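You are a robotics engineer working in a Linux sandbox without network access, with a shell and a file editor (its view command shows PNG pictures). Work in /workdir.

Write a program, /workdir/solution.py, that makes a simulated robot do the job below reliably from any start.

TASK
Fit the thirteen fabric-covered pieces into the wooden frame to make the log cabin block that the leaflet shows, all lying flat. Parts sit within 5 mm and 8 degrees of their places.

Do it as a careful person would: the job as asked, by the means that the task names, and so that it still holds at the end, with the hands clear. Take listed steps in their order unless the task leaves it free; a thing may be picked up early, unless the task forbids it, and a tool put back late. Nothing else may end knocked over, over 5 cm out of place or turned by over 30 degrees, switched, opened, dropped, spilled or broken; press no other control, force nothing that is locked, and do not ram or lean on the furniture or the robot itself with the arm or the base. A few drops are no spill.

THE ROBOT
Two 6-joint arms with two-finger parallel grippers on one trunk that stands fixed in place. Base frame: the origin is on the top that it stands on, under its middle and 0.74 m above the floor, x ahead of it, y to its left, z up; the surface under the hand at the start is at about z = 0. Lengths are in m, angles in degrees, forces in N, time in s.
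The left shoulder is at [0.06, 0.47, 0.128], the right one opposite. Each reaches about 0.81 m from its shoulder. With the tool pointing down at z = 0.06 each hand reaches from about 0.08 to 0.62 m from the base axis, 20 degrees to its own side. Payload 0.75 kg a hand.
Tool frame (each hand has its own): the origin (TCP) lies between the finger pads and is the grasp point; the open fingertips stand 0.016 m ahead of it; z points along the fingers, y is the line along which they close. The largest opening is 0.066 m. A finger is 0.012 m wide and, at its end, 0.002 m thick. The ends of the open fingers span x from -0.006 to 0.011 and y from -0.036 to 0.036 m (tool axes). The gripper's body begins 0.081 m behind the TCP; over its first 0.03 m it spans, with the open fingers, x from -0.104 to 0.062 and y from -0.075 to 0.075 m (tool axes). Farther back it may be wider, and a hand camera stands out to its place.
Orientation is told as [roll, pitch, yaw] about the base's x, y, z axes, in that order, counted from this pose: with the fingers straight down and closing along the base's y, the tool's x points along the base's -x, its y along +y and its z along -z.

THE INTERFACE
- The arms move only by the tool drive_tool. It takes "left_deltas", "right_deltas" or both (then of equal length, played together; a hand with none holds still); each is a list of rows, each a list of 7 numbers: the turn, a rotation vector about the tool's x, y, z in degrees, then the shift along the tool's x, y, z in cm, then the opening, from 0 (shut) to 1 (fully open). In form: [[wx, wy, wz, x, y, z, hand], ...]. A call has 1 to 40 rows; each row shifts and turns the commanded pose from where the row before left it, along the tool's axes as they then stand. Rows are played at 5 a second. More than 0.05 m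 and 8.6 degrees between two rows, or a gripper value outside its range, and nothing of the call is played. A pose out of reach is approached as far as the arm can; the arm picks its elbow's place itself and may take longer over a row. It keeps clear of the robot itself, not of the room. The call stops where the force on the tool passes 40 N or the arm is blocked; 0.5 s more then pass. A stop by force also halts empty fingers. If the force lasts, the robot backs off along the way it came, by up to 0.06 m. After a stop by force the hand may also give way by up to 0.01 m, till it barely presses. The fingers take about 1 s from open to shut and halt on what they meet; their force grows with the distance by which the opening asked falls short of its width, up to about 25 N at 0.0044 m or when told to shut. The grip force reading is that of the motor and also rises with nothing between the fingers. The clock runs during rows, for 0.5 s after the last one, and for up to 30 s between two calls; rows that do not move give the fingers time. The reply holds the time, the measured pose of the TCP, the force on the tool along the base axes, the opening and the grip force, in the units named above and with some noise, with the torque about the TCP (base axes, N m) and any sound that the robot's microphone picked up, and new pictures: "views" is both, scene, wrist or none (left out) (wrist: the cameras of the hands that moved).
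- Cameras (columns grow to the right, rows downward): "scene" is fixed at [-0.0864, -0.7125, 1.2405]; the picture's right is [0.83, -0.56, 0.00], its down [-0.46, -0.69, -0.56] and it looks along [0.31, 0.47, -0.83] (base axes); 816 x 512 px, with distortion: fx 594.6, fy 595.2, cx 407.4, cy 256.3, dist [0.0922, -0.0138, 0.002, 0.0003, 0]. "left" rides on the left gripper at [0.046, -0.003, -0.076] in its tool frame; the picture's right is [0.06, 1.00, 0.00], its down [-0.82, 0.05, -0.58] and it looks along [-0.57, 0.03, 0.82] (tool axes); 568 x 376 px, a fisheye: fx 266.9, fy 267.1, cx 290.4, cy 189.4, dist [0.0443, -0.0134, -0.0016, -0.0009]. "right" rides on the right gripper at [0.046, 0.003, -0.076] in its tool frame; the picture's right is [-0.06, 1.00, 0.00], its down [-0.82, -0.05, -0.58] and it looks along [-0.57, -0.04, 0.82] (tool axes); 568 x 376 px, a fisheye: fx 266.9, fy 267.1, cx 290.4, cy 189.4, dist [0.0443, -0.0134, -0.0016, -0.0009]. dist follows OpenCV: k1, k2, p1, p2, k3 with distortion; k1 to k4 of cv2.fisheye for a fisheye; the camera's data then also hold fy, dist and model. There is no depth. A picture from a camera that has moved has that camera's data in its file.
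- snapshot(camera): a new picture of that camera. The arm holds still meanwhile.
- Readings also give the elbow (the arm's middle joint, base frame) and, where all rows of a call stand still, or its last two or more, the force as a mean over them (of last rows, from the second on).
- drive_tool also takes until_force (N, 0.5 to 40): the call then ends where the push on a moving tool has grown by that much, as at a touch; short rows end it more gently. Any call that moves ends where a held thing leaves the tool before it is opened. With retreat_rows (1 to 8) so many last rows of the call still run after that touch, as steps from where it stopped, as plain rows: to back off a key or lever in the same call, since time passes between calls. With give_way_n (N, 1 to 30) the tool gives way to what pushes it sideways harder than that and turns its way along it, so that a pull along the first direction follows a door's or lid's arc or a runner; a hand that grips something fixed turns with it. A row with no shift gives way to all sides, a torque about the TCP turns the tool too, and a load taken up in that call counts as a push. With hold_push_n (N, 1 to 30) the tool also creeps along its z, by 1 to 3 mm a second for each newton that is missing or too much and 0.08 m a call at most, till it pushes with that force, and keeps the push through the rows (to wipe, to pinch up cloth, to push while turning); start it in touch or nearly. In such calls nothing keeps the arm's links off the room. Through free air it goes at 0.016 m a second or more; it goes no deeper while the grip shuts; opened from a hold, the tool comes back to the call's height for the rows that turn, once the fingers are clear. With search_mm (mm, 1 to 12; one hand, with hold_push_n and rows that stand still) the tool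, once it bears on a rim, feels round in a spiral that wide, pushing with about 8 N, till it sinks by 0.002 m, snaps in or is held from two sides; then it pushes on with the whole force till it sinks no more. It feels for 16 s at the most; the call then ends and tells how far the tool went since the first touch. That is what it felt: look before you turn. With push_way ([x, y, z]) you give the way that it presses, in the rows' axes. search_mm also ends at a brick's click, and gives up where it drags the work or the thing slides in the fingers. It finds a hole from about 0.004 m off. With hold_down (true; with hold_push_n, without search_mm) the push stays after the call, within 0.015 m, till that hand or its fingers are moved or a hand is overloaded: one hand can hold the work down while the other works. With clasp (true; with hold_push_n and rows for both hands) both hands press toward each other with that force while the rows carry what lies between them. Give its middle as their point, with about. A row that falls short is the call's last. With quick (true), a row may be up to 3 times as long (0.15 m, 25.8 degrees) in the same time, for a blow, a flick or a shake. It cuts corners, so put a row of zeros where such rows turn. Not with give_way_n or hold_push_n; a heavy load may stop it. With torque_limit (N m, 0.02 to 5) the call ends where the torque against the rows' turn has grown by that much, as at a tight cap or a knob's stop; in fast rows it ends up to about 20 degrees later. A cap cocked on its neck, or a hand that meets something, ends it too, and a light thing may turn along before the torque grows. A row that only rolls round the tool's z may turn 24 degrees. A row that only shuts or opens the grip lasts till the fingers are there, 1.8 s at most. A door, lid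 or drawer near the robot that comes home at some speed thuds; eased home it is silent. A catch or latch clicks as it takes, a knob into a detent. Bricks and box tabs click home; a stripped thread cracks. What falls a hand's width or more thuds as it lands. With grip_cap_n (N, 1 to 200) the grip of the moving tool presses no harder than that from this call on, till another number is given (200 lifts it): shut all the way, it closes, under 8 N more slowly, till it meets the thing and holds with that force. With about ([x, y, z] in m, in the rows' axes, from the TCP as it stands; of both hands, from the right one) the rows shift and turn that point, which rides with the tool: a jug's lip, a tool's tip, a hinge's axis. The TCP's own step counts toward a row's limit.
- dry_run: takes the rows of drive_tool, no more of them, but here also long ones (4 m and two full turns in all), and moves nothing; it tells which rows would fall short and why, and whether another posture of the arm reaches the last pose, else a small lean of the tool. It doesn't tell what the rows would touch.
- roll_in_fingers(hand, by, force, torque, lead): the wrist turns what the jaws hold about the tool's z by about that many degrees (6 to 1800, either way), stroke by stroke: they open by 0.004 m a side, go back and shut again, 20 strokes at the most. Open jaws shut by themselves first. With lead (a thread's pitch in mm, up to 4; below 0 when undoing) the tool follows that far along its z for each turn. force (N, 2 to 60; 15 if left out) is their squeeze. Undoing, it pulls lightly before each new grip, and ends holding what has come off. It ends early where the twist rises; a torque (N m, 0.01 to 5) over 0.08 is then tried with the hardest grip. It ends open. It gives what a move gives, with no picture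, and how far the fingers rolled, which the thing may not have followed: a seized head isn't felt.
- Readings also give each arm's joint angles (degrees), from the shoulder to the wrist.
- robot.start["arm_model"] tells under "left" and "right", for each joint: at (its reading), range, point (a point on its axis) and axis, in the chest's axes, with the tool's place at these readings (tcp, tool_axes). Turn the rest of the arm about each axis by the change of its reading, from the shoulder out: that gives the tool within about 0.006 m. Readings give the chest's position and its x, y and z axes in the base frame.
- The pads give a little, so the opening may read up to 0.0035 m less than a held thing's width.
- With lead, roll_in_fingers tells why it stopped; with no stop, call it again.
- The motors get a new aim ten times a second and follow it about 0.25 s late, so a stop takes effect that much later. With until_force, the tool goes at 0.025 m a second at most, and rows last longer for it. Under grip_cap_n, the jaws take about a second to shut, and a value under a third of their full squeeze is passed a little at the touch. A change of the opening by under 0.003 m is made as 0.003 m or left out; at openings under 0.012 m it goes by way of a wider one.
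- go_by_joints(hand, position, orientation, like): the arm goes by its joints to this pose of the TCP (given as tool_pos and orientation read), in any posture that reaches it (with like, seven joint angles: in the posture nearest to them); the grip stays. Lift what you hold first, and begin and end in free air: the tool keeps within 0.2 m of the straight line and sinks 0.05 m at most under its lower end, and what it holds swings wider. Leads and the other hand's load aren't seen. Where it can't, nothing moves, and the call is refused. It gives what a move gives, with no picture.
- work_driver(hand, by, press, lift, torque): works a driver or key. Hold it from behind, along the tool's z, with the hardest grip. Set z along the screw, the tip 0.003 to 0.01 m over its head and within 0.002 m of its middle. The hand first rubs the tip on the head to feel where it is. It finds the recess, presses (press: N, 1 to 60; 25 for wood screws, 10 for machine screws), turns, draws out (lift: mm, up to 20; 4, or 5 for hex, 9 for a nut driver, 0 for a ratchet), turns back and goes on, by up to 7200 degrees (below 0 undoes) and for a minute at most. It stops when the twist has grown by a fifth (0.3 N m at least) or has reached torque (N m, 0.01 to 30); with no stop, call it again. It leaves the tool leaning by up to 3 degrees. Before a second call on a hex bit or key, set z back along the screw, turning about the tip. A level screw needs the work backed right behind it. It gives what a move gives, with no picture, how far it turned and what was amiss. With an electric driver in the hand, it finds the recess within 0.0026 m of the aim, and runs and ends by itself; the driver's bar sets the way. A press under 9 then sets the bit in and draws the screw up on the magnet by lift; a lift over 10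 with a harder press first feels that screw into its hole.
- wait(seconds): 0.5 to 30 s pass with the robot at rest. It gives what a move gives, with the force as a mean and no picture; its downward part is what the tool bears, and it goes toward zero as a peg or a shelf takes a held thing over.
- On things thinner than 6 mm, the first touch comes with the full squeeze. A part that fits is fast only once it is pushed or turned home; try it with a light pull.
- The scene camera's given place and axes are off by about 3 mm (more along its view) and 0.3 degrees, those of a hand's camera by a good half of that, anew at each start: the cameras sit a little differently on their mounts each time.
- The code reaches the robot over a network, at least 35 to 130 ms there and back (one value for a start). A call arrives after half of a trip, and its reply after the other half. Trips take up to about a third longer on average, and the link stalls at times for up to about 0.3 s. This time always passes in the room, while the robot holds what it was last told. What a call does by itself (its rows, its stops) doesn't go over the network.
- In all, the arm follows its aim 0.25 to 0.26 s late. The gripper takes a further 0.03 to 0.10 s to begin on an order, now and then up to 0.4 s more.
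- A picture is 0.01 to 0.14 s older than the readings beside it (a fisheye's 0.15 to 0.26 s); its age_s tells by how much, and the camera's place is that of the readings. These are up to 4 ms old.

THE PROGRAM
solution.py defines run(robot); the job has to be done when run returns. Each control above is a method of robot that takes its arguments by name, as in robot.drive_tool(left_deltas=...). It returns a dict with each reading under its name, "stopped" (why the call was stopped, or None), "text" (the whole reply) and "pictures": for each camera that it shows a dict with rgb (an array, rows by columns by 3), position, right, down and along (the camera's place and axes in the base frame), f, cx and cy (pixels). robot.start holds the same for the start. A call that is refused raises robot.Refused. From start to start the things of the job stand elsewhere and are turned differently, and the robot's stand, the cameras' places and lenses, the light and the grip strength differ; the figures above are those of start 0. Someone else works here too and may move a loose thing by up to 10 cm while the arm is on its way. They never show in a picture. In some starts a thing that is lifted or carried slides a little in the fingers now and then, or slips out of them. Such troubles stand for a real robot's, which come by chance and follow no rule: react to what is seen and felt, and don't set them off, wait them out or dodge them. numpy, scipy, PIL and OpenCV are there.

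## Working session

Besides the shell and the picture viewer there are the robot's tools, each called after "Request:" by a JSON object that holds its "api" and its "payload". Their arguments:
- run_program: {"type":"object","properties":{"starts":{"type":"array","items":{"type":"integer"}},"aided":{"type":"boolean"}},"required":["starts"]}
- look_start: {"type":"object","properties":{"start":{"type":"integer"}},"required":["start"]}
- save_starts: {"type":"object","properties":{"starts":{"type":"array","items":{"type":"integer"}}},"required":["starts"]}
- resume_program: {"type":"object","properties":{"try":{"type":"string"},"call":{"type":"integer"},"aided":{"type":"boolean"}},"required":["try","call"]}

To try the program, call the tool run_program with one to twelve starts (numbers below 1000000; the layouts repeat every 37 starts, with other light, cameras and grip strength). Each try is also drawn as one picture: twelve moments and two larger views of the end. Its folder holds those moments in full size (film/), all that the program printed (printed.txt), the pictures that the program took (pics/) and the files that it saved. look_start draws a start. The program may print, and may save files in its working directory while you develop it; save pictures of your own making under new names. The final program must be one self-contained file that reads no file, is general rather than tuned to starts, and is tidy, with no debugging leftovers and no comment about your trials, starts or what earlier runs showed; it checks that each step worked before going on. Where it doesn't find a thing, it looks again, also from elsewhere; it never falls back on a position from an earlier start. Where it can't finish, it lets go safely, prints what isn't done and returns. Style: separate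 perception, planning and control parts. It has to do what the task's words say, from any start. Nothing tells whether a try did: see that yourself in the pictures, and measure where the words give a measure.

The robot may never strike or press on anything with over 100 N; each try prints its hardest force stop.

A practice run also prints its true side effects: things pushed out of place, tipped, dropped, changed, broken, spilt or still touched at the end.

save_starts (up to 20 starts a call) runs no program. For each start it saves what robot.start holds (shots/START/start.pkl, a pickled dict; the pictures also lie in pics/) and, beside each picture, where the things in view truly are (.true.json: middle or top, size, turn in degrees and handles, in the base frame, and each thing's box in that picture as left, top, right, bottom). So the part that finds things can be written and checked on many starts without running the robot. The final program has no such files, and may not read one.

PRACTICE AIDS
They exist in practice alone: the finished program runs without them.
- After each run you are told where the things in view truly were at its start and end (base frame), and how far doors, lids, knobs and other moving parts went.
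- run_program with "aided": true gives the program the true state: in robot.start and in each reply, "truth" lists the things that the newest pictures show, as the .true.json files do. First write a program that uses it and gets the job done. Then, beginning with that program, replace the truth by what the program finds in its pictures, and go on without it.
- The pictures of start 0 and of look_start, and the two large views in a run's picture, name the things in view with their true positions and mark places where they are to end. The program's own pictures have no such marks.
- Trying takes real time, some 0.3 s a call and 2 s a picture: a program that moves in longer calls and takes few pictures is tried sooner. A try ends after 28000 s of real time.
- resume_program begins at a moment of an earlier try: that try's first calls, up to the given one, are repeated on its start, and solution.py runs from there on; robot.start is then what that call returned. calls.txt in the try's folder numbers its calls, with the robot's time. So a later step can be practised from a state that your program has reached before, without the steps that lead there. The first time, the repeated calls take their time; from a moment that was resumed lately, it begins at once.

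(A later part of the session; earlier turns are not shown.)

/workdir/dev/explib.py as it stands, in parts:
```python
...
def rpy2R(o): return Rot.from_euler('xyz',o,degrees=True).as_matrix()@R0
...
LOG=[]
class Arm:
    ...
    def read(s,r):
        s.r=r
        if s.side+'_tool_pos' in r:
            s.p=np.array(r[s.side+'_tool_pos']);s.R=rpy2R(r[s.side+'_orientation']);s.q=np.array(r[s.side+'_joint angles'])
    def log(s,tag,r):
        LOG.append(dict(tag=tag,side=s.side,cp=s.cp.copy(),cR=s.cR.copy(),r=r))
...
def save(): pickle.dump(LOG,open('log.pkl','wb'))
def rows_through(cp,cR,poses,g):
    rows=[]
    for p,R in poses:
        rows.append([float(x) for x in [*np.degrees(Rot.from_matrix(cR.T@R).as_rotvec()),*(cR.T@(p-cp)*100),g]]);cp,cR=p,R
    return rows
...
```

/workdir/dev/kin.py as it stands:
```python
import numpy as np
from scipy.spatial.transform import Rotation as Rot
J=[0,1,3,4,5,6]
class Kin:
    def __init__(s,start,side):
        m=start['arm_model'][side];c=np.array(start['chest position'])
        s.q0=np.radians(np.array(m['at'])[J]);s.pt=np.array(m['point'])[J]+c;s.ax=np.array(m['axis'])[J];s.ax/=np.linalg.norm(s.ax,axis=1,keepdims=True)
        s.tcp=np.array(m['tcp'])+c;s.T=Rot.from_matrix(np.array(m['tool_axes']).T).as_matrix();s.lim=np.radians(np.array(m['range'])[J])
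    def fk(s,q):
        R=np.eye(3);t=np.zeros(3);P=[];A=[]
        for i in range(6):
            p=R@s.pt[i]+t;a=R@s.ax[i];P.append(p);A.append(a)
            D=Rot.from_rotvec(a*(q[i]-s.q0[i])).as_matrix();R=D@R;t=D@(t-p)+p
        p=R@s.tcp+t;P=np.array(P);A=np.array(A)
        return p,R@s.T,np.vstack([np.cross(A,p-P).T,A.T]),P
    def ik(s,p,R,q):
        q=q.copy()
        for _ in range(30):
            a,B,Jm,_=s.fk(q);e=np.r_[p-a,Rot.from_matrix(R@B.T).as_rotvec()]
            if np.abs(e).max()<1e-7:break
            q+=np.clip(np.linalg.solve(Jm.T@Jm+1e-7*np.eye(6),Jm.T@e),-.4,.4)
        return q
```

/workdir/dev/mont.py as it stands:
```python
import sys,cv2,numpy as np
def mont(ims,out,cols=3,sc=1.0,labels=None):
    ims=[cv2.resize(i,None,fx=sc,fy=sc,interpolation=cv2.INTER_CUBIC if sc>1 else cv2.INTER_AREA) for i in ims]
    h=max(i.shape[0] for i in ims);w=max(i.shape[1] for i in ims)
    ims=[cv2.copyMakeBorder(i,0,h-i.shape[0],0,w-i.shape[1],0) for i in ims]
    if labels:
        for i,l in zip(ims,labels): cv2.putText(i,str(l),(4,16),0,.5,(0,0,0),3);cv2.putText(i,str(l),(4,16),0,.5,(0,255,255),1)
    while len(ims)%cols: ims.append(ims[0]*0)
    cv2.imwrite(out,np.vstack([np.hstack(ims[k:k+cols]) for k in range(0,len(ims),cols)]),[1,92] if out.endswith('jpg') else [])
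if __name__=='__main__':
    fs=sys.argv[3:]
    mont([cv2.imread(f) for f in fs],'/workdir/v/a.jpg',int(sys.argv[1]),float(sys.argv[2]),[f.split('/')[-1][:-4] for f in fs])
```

```bash
cd /workdir
cat > solution.py <<'E'
import sys; sys.path.insert(0,'/workdir/dev')
from explib import *
from kin import *
def plan_rows(A,K,p,R,step=.04):
    # straight line, roll of the last joint chosen inside its range
    q0=K.ik(A.cp,A.cR,np.radians(A.q[J]));q1=K.ik(p,R,seed(A.side,p,R))
    n=int(max(np.linalg.norm(p-A.cp)/step,np.degrees(np.abs(q1-q0)[[0,5]].sum())/7.5,np.degrees(Rot.from_matrix(R@A.cR.T).magnitude())/7))+1
    out=[]
    for k in range(1,n+1):
        f=k/n;out.append((A.cp+(p-A.cp)*f,K.fk(q0+(q1-q0)*f)[1]))
    out[-1]=(p,R)
    return out
def seed(side,p,R):
    s=1 if side=='left' else -1
    j1=np.arctan2(.47-s*p[1],p[0]-.06);yaw=np.arctan2(-R[1,0],-R[0,0])
    return np.array([j1,.2,1.4,0,1.5,(j1+s*yaw+np.pi)%(2*np.pi)-np.pi])
def run(robot):
    A={s:Arm(robot,s) for s in('left','right')};K={s:Kin(robot.start,s) for s in A};rng=np.random.default_rng(0)
    T={}
    def note(r):
        for t in r.get('truth',[]):
            if 'centre' in t: T[(t['name'],tuple(t['centre']))]=t
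    note(robot.start)
    def move(goals,tag,views=None,hold=2):
        rows={}
        for s,(p,R) in goals.items():
            rows[s]=rows_through(A[s].cp,A[s].cR,plan_rows(A[s],K[s],np.array(p),R),1)
        n=max(len(r) for r in rows.values())+hold
        for s in rows: rows[s]+=[[0,0,0,0,0,0,1]]*(n-len(rows[s]))
        if len(goals)==1 and n<=40:
            d=robot.dry_run(**{s+'_deltas':r for s,r in rows.items()})
            if 'short' in d['text']: print('skip',tag,goals,d);return False
        for k in range(0,n,40):
            r=robot.drive_tool(**{s+'_deltas':r[k:k+40] for s,r in rows.items()},**({'views':views} if views and k+40>=n else {}))
        note(r)
        for s,(p,R) in goals.items():
            A[s].read(r);A[s].cp=np.array(p);A[s].cR=R
            if r['stopped'] or 'short' in r['text']: print(r['text']);A[s].cp=A[s].p.copy();A[s].cR=A[s].R.copy()
            A[s].log(tag,r)
        return True
    try:
        for x,y,pitch in [(.31,.16,0),(.15,.21,12),(.33,.43,0)]:
            move({'left':([x,y,.26],rpy2R([0,pitch,0])),'right':([x,-y,.26],rpy2R([0,pitch,0]))},'survey','both' if y>.2 else 'wrist')
        fr=[t for t in T.values() if 'frame' in t['name']][0]['centre']
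        for s,sg in(('left',1),('right',-1)):
            ps=[t for t in T.values() if 'fabric' in t['name'] and t['centre'][1]*sg>0]
            ps.sort(key=lambda t:np.arctan2(t['centre'][1]*sg-.47,t['centre'][0]-.06))
            for t in ps:
                c=np.array(t['centre']);best=None
                for yaw in t['yaw']+(np.array([0,180]) if t['size'][0]>.03 else np.array([0,90,180,270])):
                    R=rpy2R([0,0,yaw]);p=c+R[:,0]*max(0,t['size'][0]/2-.045);p[2]=.1
                    q=K[s].ik(p,R,seed(s,p,R));bump=p-R[:,0]*.12
                    if np.linalg.norm(K[s].fk(q)[0]-p)>.002 or abs(q[5])>2.9 or q[2]<.4: continue
                    if bump[0]>fr[0]+.19 and abs(bump[1]-fr[1])<.29 or np.hypot(*bump[:2])<.1: continue
                    cost=abs(q[5]-np.radians(A[s].q[6]))
                    if best is None or cost<best[0]: best=(cost,p,R)
                if best is None: print('none',t);continue
                _,p,R=best
                if max(A[s].cp[0],p[0])>fr[0]+.06:
                    move({s:([min(A[s].cp[0],fr[0]+.05),A[s].cp[1],.13],A[s].cR)},'via',hold=0);move({s:([min(p[0],fr[0]+.05),p[1],.13],R)},'via',hold=0)
                move({s:(p,R)},('hover',t),'wrist')
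            move({s:([.3,A[s].cp[1],.15],A[s].cR)},'via',hold=0)
            move({s:([.3,.43*sg,.2],rpy2R([0,0,0]))},'park',hold=0)
    finally:
        for e in LOG:
            e['r']=dict(e['r'])
        LOG.append(dict(tag='truth',side=None,things=list(T.values())));save()
E
```

```text
(no output)
```

Request:
{"api": "run_program", "payload": {"starts": [2,7], "aided": true}}

```text
start 2: the program ran to its end; ended at 64 s after 56 calls; force stops 0; side effects: none; picture: runs/007_start2/film.png
truly, at the start (base frame, m): block frame middle [0.298, -0.002, 0.01], turned -92.0 degrees; fabric square middle [0.413, 0.296, 0.01], turned -19.0 degrees; fabric square middle [0.307, 0.153, 0.013], turned -96.0 degrees; short fabric log middle [0.218, 0.401, 0.016], turned -22.0 degrees; short fabric log middle [0.262, -0.357, 0.016], turned -90.0 degrees; short fabric log middle [0.204, 0.316, 0.016], turned -71.0 degrees; short fabric log middle [0.318, -0.185, 0.016], turned -90.0 degrees; long fabric log middle [0.008, -0.287, 0.01], turned -88.0 degrees; long fabric log middle [0.172, -0.216, 0.015], turned 116.0 degrees; long fabric log middle [0.426, -0.222, 0.01], turned 94.0 degrees; long fabric log middle [0.157, 0.167, 0.01], turned 95.0 degrees; long fabric log middle [0.262, -0.223, 0.016], turned -90.0 degrees; long fabric log middle [0.281, 0.241, 0.016], turned -8.0 degrees; long fabric log middle [0.467, 0.435, 0.01], turned -118.0 degrees; small design board middle [0.283, 0.294, 0.003], turned -88.0 degrees; large design board middle [0.29, -0.265, 0.003], turned -90.0 degrees
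truly, at the end (base frame, m): block frame middle [0.298, -0.002, 0.01], turned -92.0 degrees; fabric square middle [0.413, 0.296, 0.01], turned -19.0 degrees; fabric square middle [0.307, 0.153, 0.013], turned -96.0 degrees; short fabric log middle [0.218, 0.401, 0.016], turned -22.0 degrees; short fabric log middle [0.262, -0.357, 0.016], turned -90.0 degrees; short fabric log middle [0.204, 0.316, 0.016], turned -71.0 degrees; short fabric log middle [0.318, -0.185, 0.016], turned -90.0 degrees; long fabric log middle [0.008, -0.287, 0.01], turned -88.0 degrees; long fabric log middle [0.172, -0.216, 0.015], turned 116.0 degrees; long fabric log middle [0.426, -0.222, 0.01], turned 94.0 degrees; long fabric log middle [0.157, 0.167, 0.01], turned 95.0 degrees; long fabric log middle [0.262, -0.223, 0.016], turned -90.0 degrees; long fabric log middle [0.281, 0.241, 0.016], turned -8.0 degrees; long fabric log middle [0.467, 0.435, 0.01], turned -118.0 degrees; small design board middle [0.283, 0.294, 0.003], turned -88.0 degrees; large design board middle [0.29, -0.265, 0.003], turned -90.0 degrees
21 m and 5.0 degrees; no clear posture reaches the last pose from here; it does with the tool turned by [-1.0, 30.0, 1.0] degrees about the base axes)", 'truth': [{'name': 'block frame', 'centre': [0.298, -0.002, 0.01], 'size': [0.211, 0.211, 0.02], 'yaw': -92.0, 'tilt': 0, 'foot_top_z': [0.0, 0.02]}, {'name': 'fabric square', 'centre': [0.413, 0.296, 0.01], 'size': [0.025, 0.025, 0.02], 'yaw': -19.0, 'tilt': 0, 'foot_top_z': [0.0, 0.02]}, {'name': 'fabric square', 'centre': [0.307, 0.153, 0.013], 'size': [0.025, 0.025, 0.02], 'yaw': -96.0, 'tilt': 18, 'foot_top_z': [0.0, 0.026]}, {'name': 'short fabric log', 'centre': [0.218, 0.401, 0.016], 'size': [0.05, 0.025, 0.02],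 'yaw': -22.0, 'tilt': 0, 'foot_top_z': [0.006, 0.026]}, {'name': 'short fabric log', 'centre': [0.262, -0.357, 0.016], 'size': [0.05, 0.025, 0.02], 'yaw': -90.0, 'tilt': 0, 'foot_top_z': [0.006, 0.026]}, {'name': 'short fabric log', 'centre': [0.204, 0.316, 0.016], 'size': [0.075, 0.025, 0.02], 'yaw': -71.0, 'tilt': 0, 'foot_top_z': [0.006, 0.026]}, {'name': 'short fabric log', 'centre': [0.318, -0.185, 0.016], 'size': [0.075, 0.025, 0.02], 'yaw': -90.0, 'tilt': 0, 'foot_top_z': [0.006, 0.026]}, {'name': 'long fabric log', 'centre': [0.008, -0.287, 0.01], 'size': [0.1, 0.025, 0.02], 'yaw': -88.0, 'tilt': 0, 'foot_top_z': [0.0, 0.02]}, {'name': 'long fabric log', 'centre': [0.172, -0.216, 0.015], 'size': [0.1, 0.025, 0.02], 'yaw': 116.0, 'tilt': 10, 'foot_top_z': [0.0, 0.031]}, {'name': 'long fabric log', 'centre': [0.426, -0.222, 0.01], 'size': [0.125, 0.025, 0.02], 'yaw': 94.0, 'tilt': 0, 'foot_top_z': [0.0, 0.02]}, {'name': 'long fabric log', 'centre': [0.157, 0.167, 0.01], 'size': [0.125, 0.025, 0.02], 'yaw': 95.0, 'tilt': 0, 'foot_top_z': [0.0, 0.02]}, {'name': 'long fabric log', 'centre': [0.262, -0.223, 0.016], 'size': [0.15, 0.025, 0.02], 'yaw': -90.0, 'tilt': 0, 'foot_top_z': [0.006, 0.026]}, {'name': 'long fabric log', 'centre': [0.281, 0.241, 0.016], 'size': [0.15, 0.025, 0.02], 'yaw': -8.0, 'tilt': 0, 'foot_top_z': [0.006, 0.026]}, {'name': 'long fabric log', 'centre': [0.467, 0.435, 0.01], 'size': [0.175, 0.025, 0.02], 'yaw': -118.0, 'tilt': 0, 'foot_top_z': [0.0, 0.02]}, {'name': 'small design board', 'centre': [0.283, 0.294, 0.003], 'size': [0.26, 0.17, 0.006], 'yaw': -88.0, 'tilt': 0, 'foot_top_z': [0.0, 0.006]}, {'name': 'large design board', 'centre': [0.29, -0.265, 0.003], 'size': [0.26, 0.225, 0.006], 'yaw': -90.0, 'tilt': 0, 'foot_top_z': [0.0, 0.006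]}], 'pictures': {}}

start 7: the program ran to its end; ended at 65 s after 65 calls; force stops 0; side effects: none; picture: runs/007_start7/film.png
truly, at the start (base frame, m): block frame middle [0.33, 0.06, 0.01], turned -90.0 degrees; fabric square middle [0.153, 0.105, 0.01], turned -162.0 degrees; fabric square middle [0.485, -0.096, 0.014], turned -122.0 degrees; short fabric log middle [0.477, 0.295, 0.01], turned 62.0 degrees; short fabric log middle [0.336, -0.315, 0.016], turned -89.0 degrees; short fabric log middle [0.23, 0.253, 0.013], turned 115.0 degrees; short fabric log middle [0.391, -0.142, 0.016], turned -89.0 degrees; long fabric log middle [0.148, -0.163, 0.01], turned 121.0 degrees; long fabric log middle [0.14, -0.315, 0.01], turned -93.0 degrees; long fabric log middle [0.485, -0.216, 0.015], turned -23.0 degrees; long fabric log middle [0.349, 0.453, 0.016], turned -8.0 degrees; long fabric log middle [0.335, -0.18, 0.016], turned -89.0 degrees; long fabric log middle [0.394, 0.263, 0.016], turned -93.0 degrees; long fabric log middle [0.212, 0.351, 0.014], turned -175.0 degrees; small design board middle [0.34, 0.335, 0.003], turned -90.0 degrees; large design board middle [0.363, -0.222, 0.003], turned -89.0 degrees
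truly, at the end (base frame, m): block frame middle [0.33, 0.06, 0.01], turned -90.0 degrees; fabric square middle [0.153, 0.105, 0.01], turned -162.0 degrees; fabric square middle [0.485, -0.096, 0.014], turned -122.0 degrees; short fabric log middle [0.477, 0.295, 0.01], turned 62.0 degrees; short fabric log middle [0.336, -0.315, 0.016], turned -89.0 degrees; short fabric log middle [0.23, 0.253, 0.013], turned 115.0 degrees; short fabric log middle [0.391, -0.142, 0.016], turned -89.0 degrees; long fabric log middle [0.148, -0.163, 0.01], turned 121.0 degrees; long fabric log middle [0.14, -0.315, 0.01], turned -93.0 degrees; long fabric log middle [0.485, -0.216, 0.015], turned -23.0 degrees; long fabric log middle [0.349, 0.453, 0.016], turned -8.0 degrees; long fabric log middle [0.335, -0.18, 0.016], turned -89.0 degrees; long fabric log middle [0.394, 0.263, 0.016], turned -93.0 degrees; long fabric log middle [0.212, 0.351, 0.014], turned -175.0 degrees; small design board middle [0.34, 0.335, 0.003], turned -90.0 degrees; large design board middle [0.363, -0.222, 0.003], turned -89.0 degrees
```

```bash
cd /workdir; cat runs/007_start*/printed.txt | sed "s/'truth.*//; s/'right': (array.*//; s/'left': (array.*//" | cut -c1-330; sed -i "s/print('skip',tag,goals,d)/print('skip',d['text'][:150])/; s/print('none',t)/print('none',t['centre'])/" solution.py; python3 dev/mont.py 4 0.82 $(ls runs/007_start7/pics/*png | grep -v -e scene -e 000_ | head -18)
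```

```text
skip ('hover', {'name': 'long fabric log', 'centre': [0.008, -0.287, 0.01], 'size': [0.1, 0.025, 0.02], 'yaw': -88.0, 'tilt': 0, 'foot_top_z': [0.0, 0.02]}) {
       [-0.99939083, -0.0348995 ,  0.        ],
       [ 0.        ,  0.        , -1.        ]]))} {'stopped': None, 'text': "right hand would fall short: row 11, 12, 13, 14 (row 11: the arm would meet the robot's body; short by 0.021 m and 5.0 degrees; no clear posture reaches the last pose from here; it does with the tool turned by [-1.0, 30.0, 1.0] degrees about the base a
```

View /workdir/v/a.jpg

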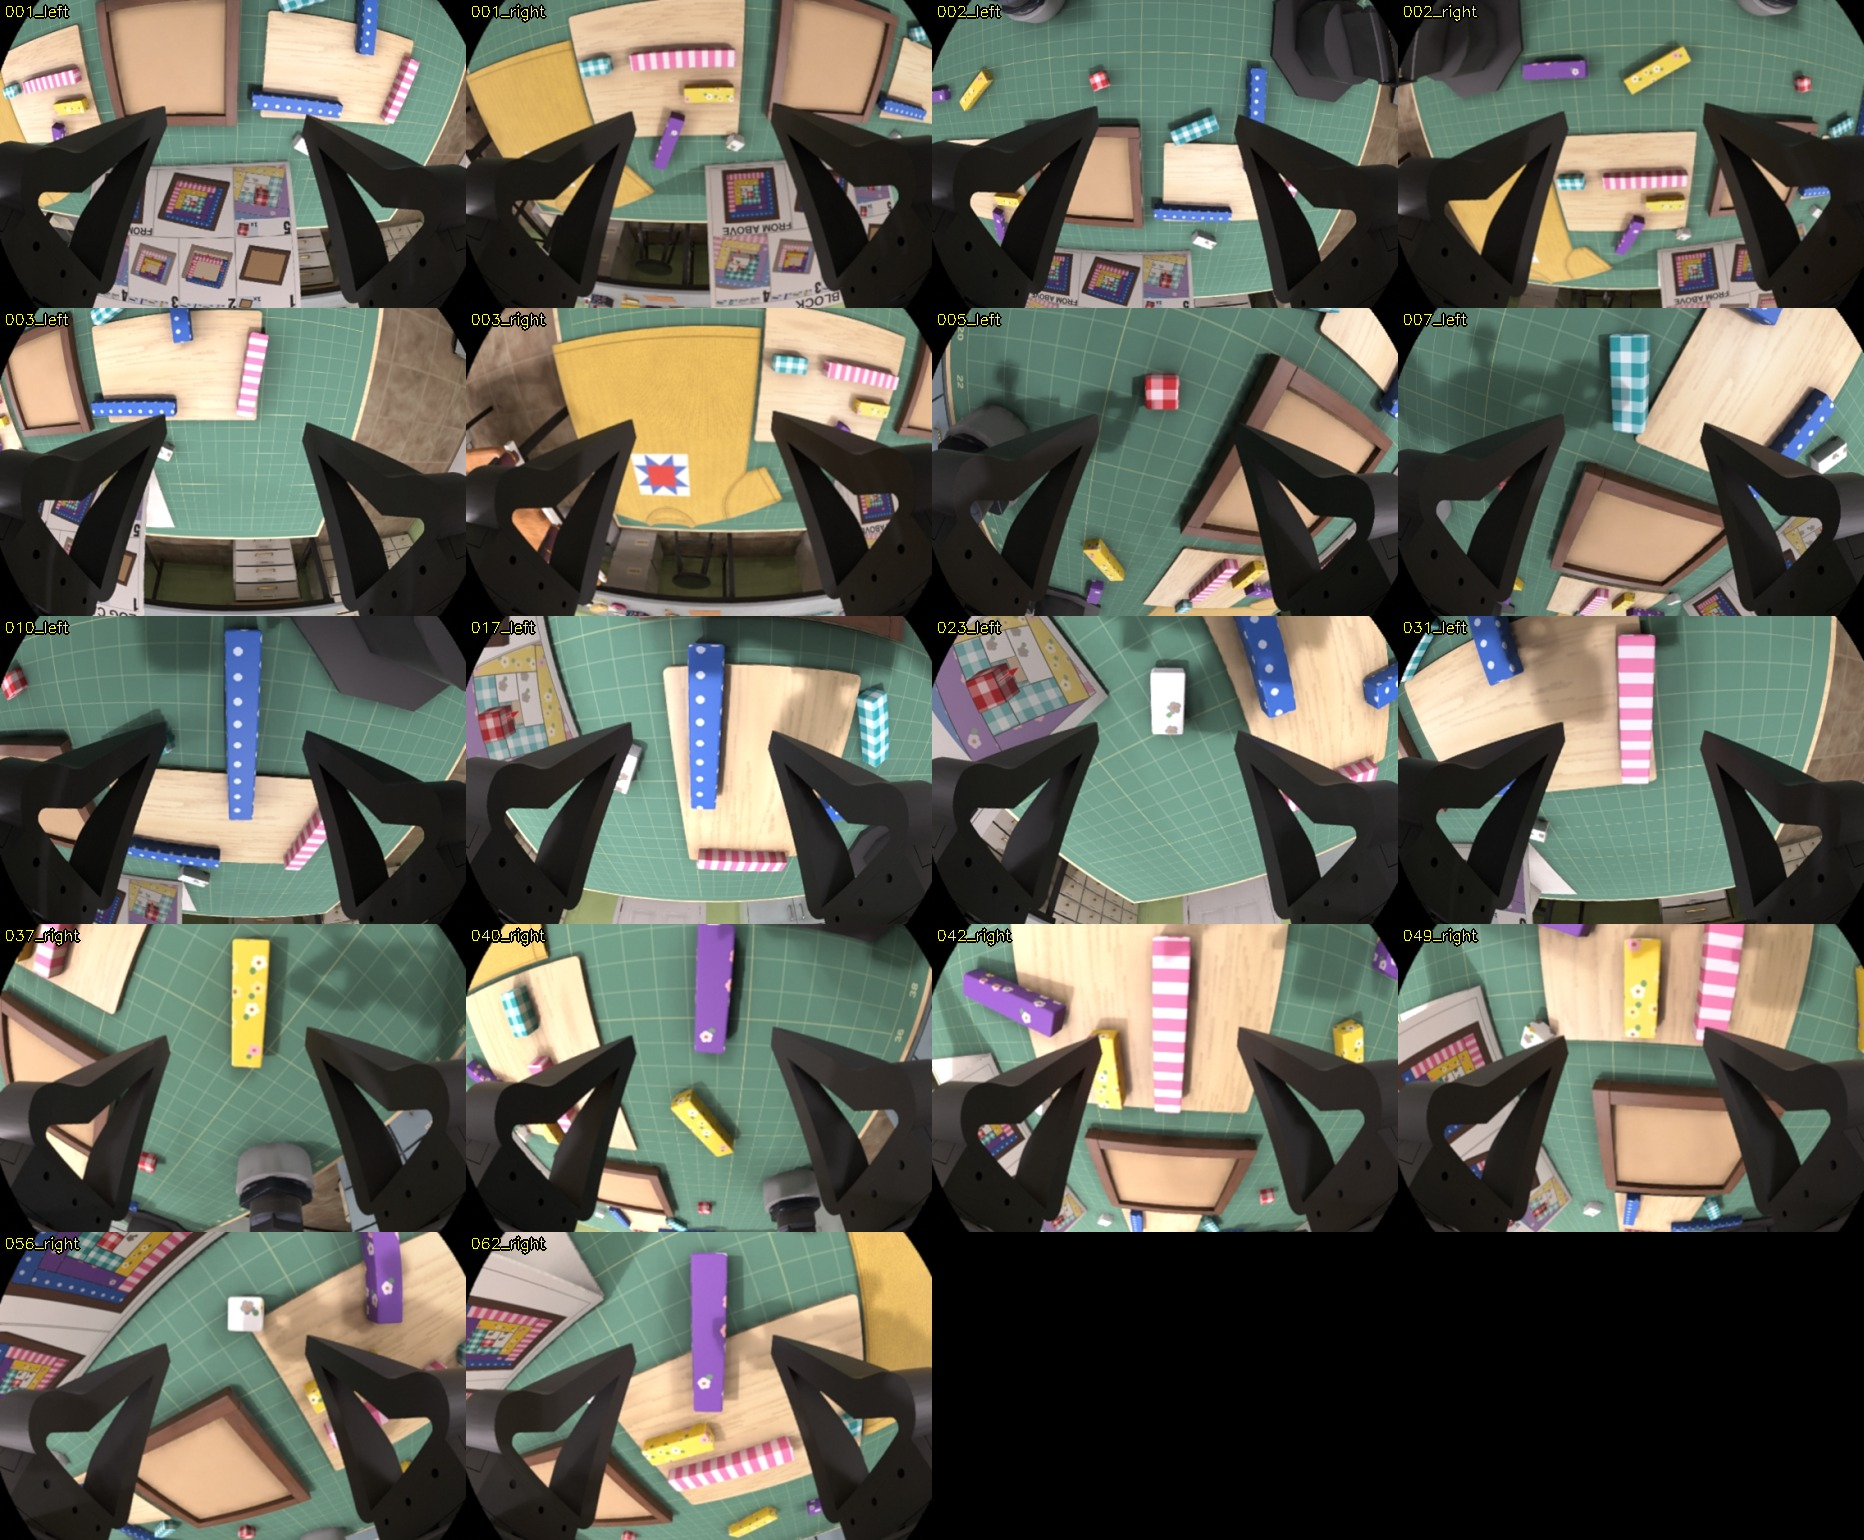

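```bash
cd /workdir; sed -i "s/side=None,things=list(T.values()))/side=None,things=list(T.values()),start=robot.start)/; s/-.045);p\[2\]=.1/-.025);p[2]=.1/" solution.py
```

```text
(no output)
```

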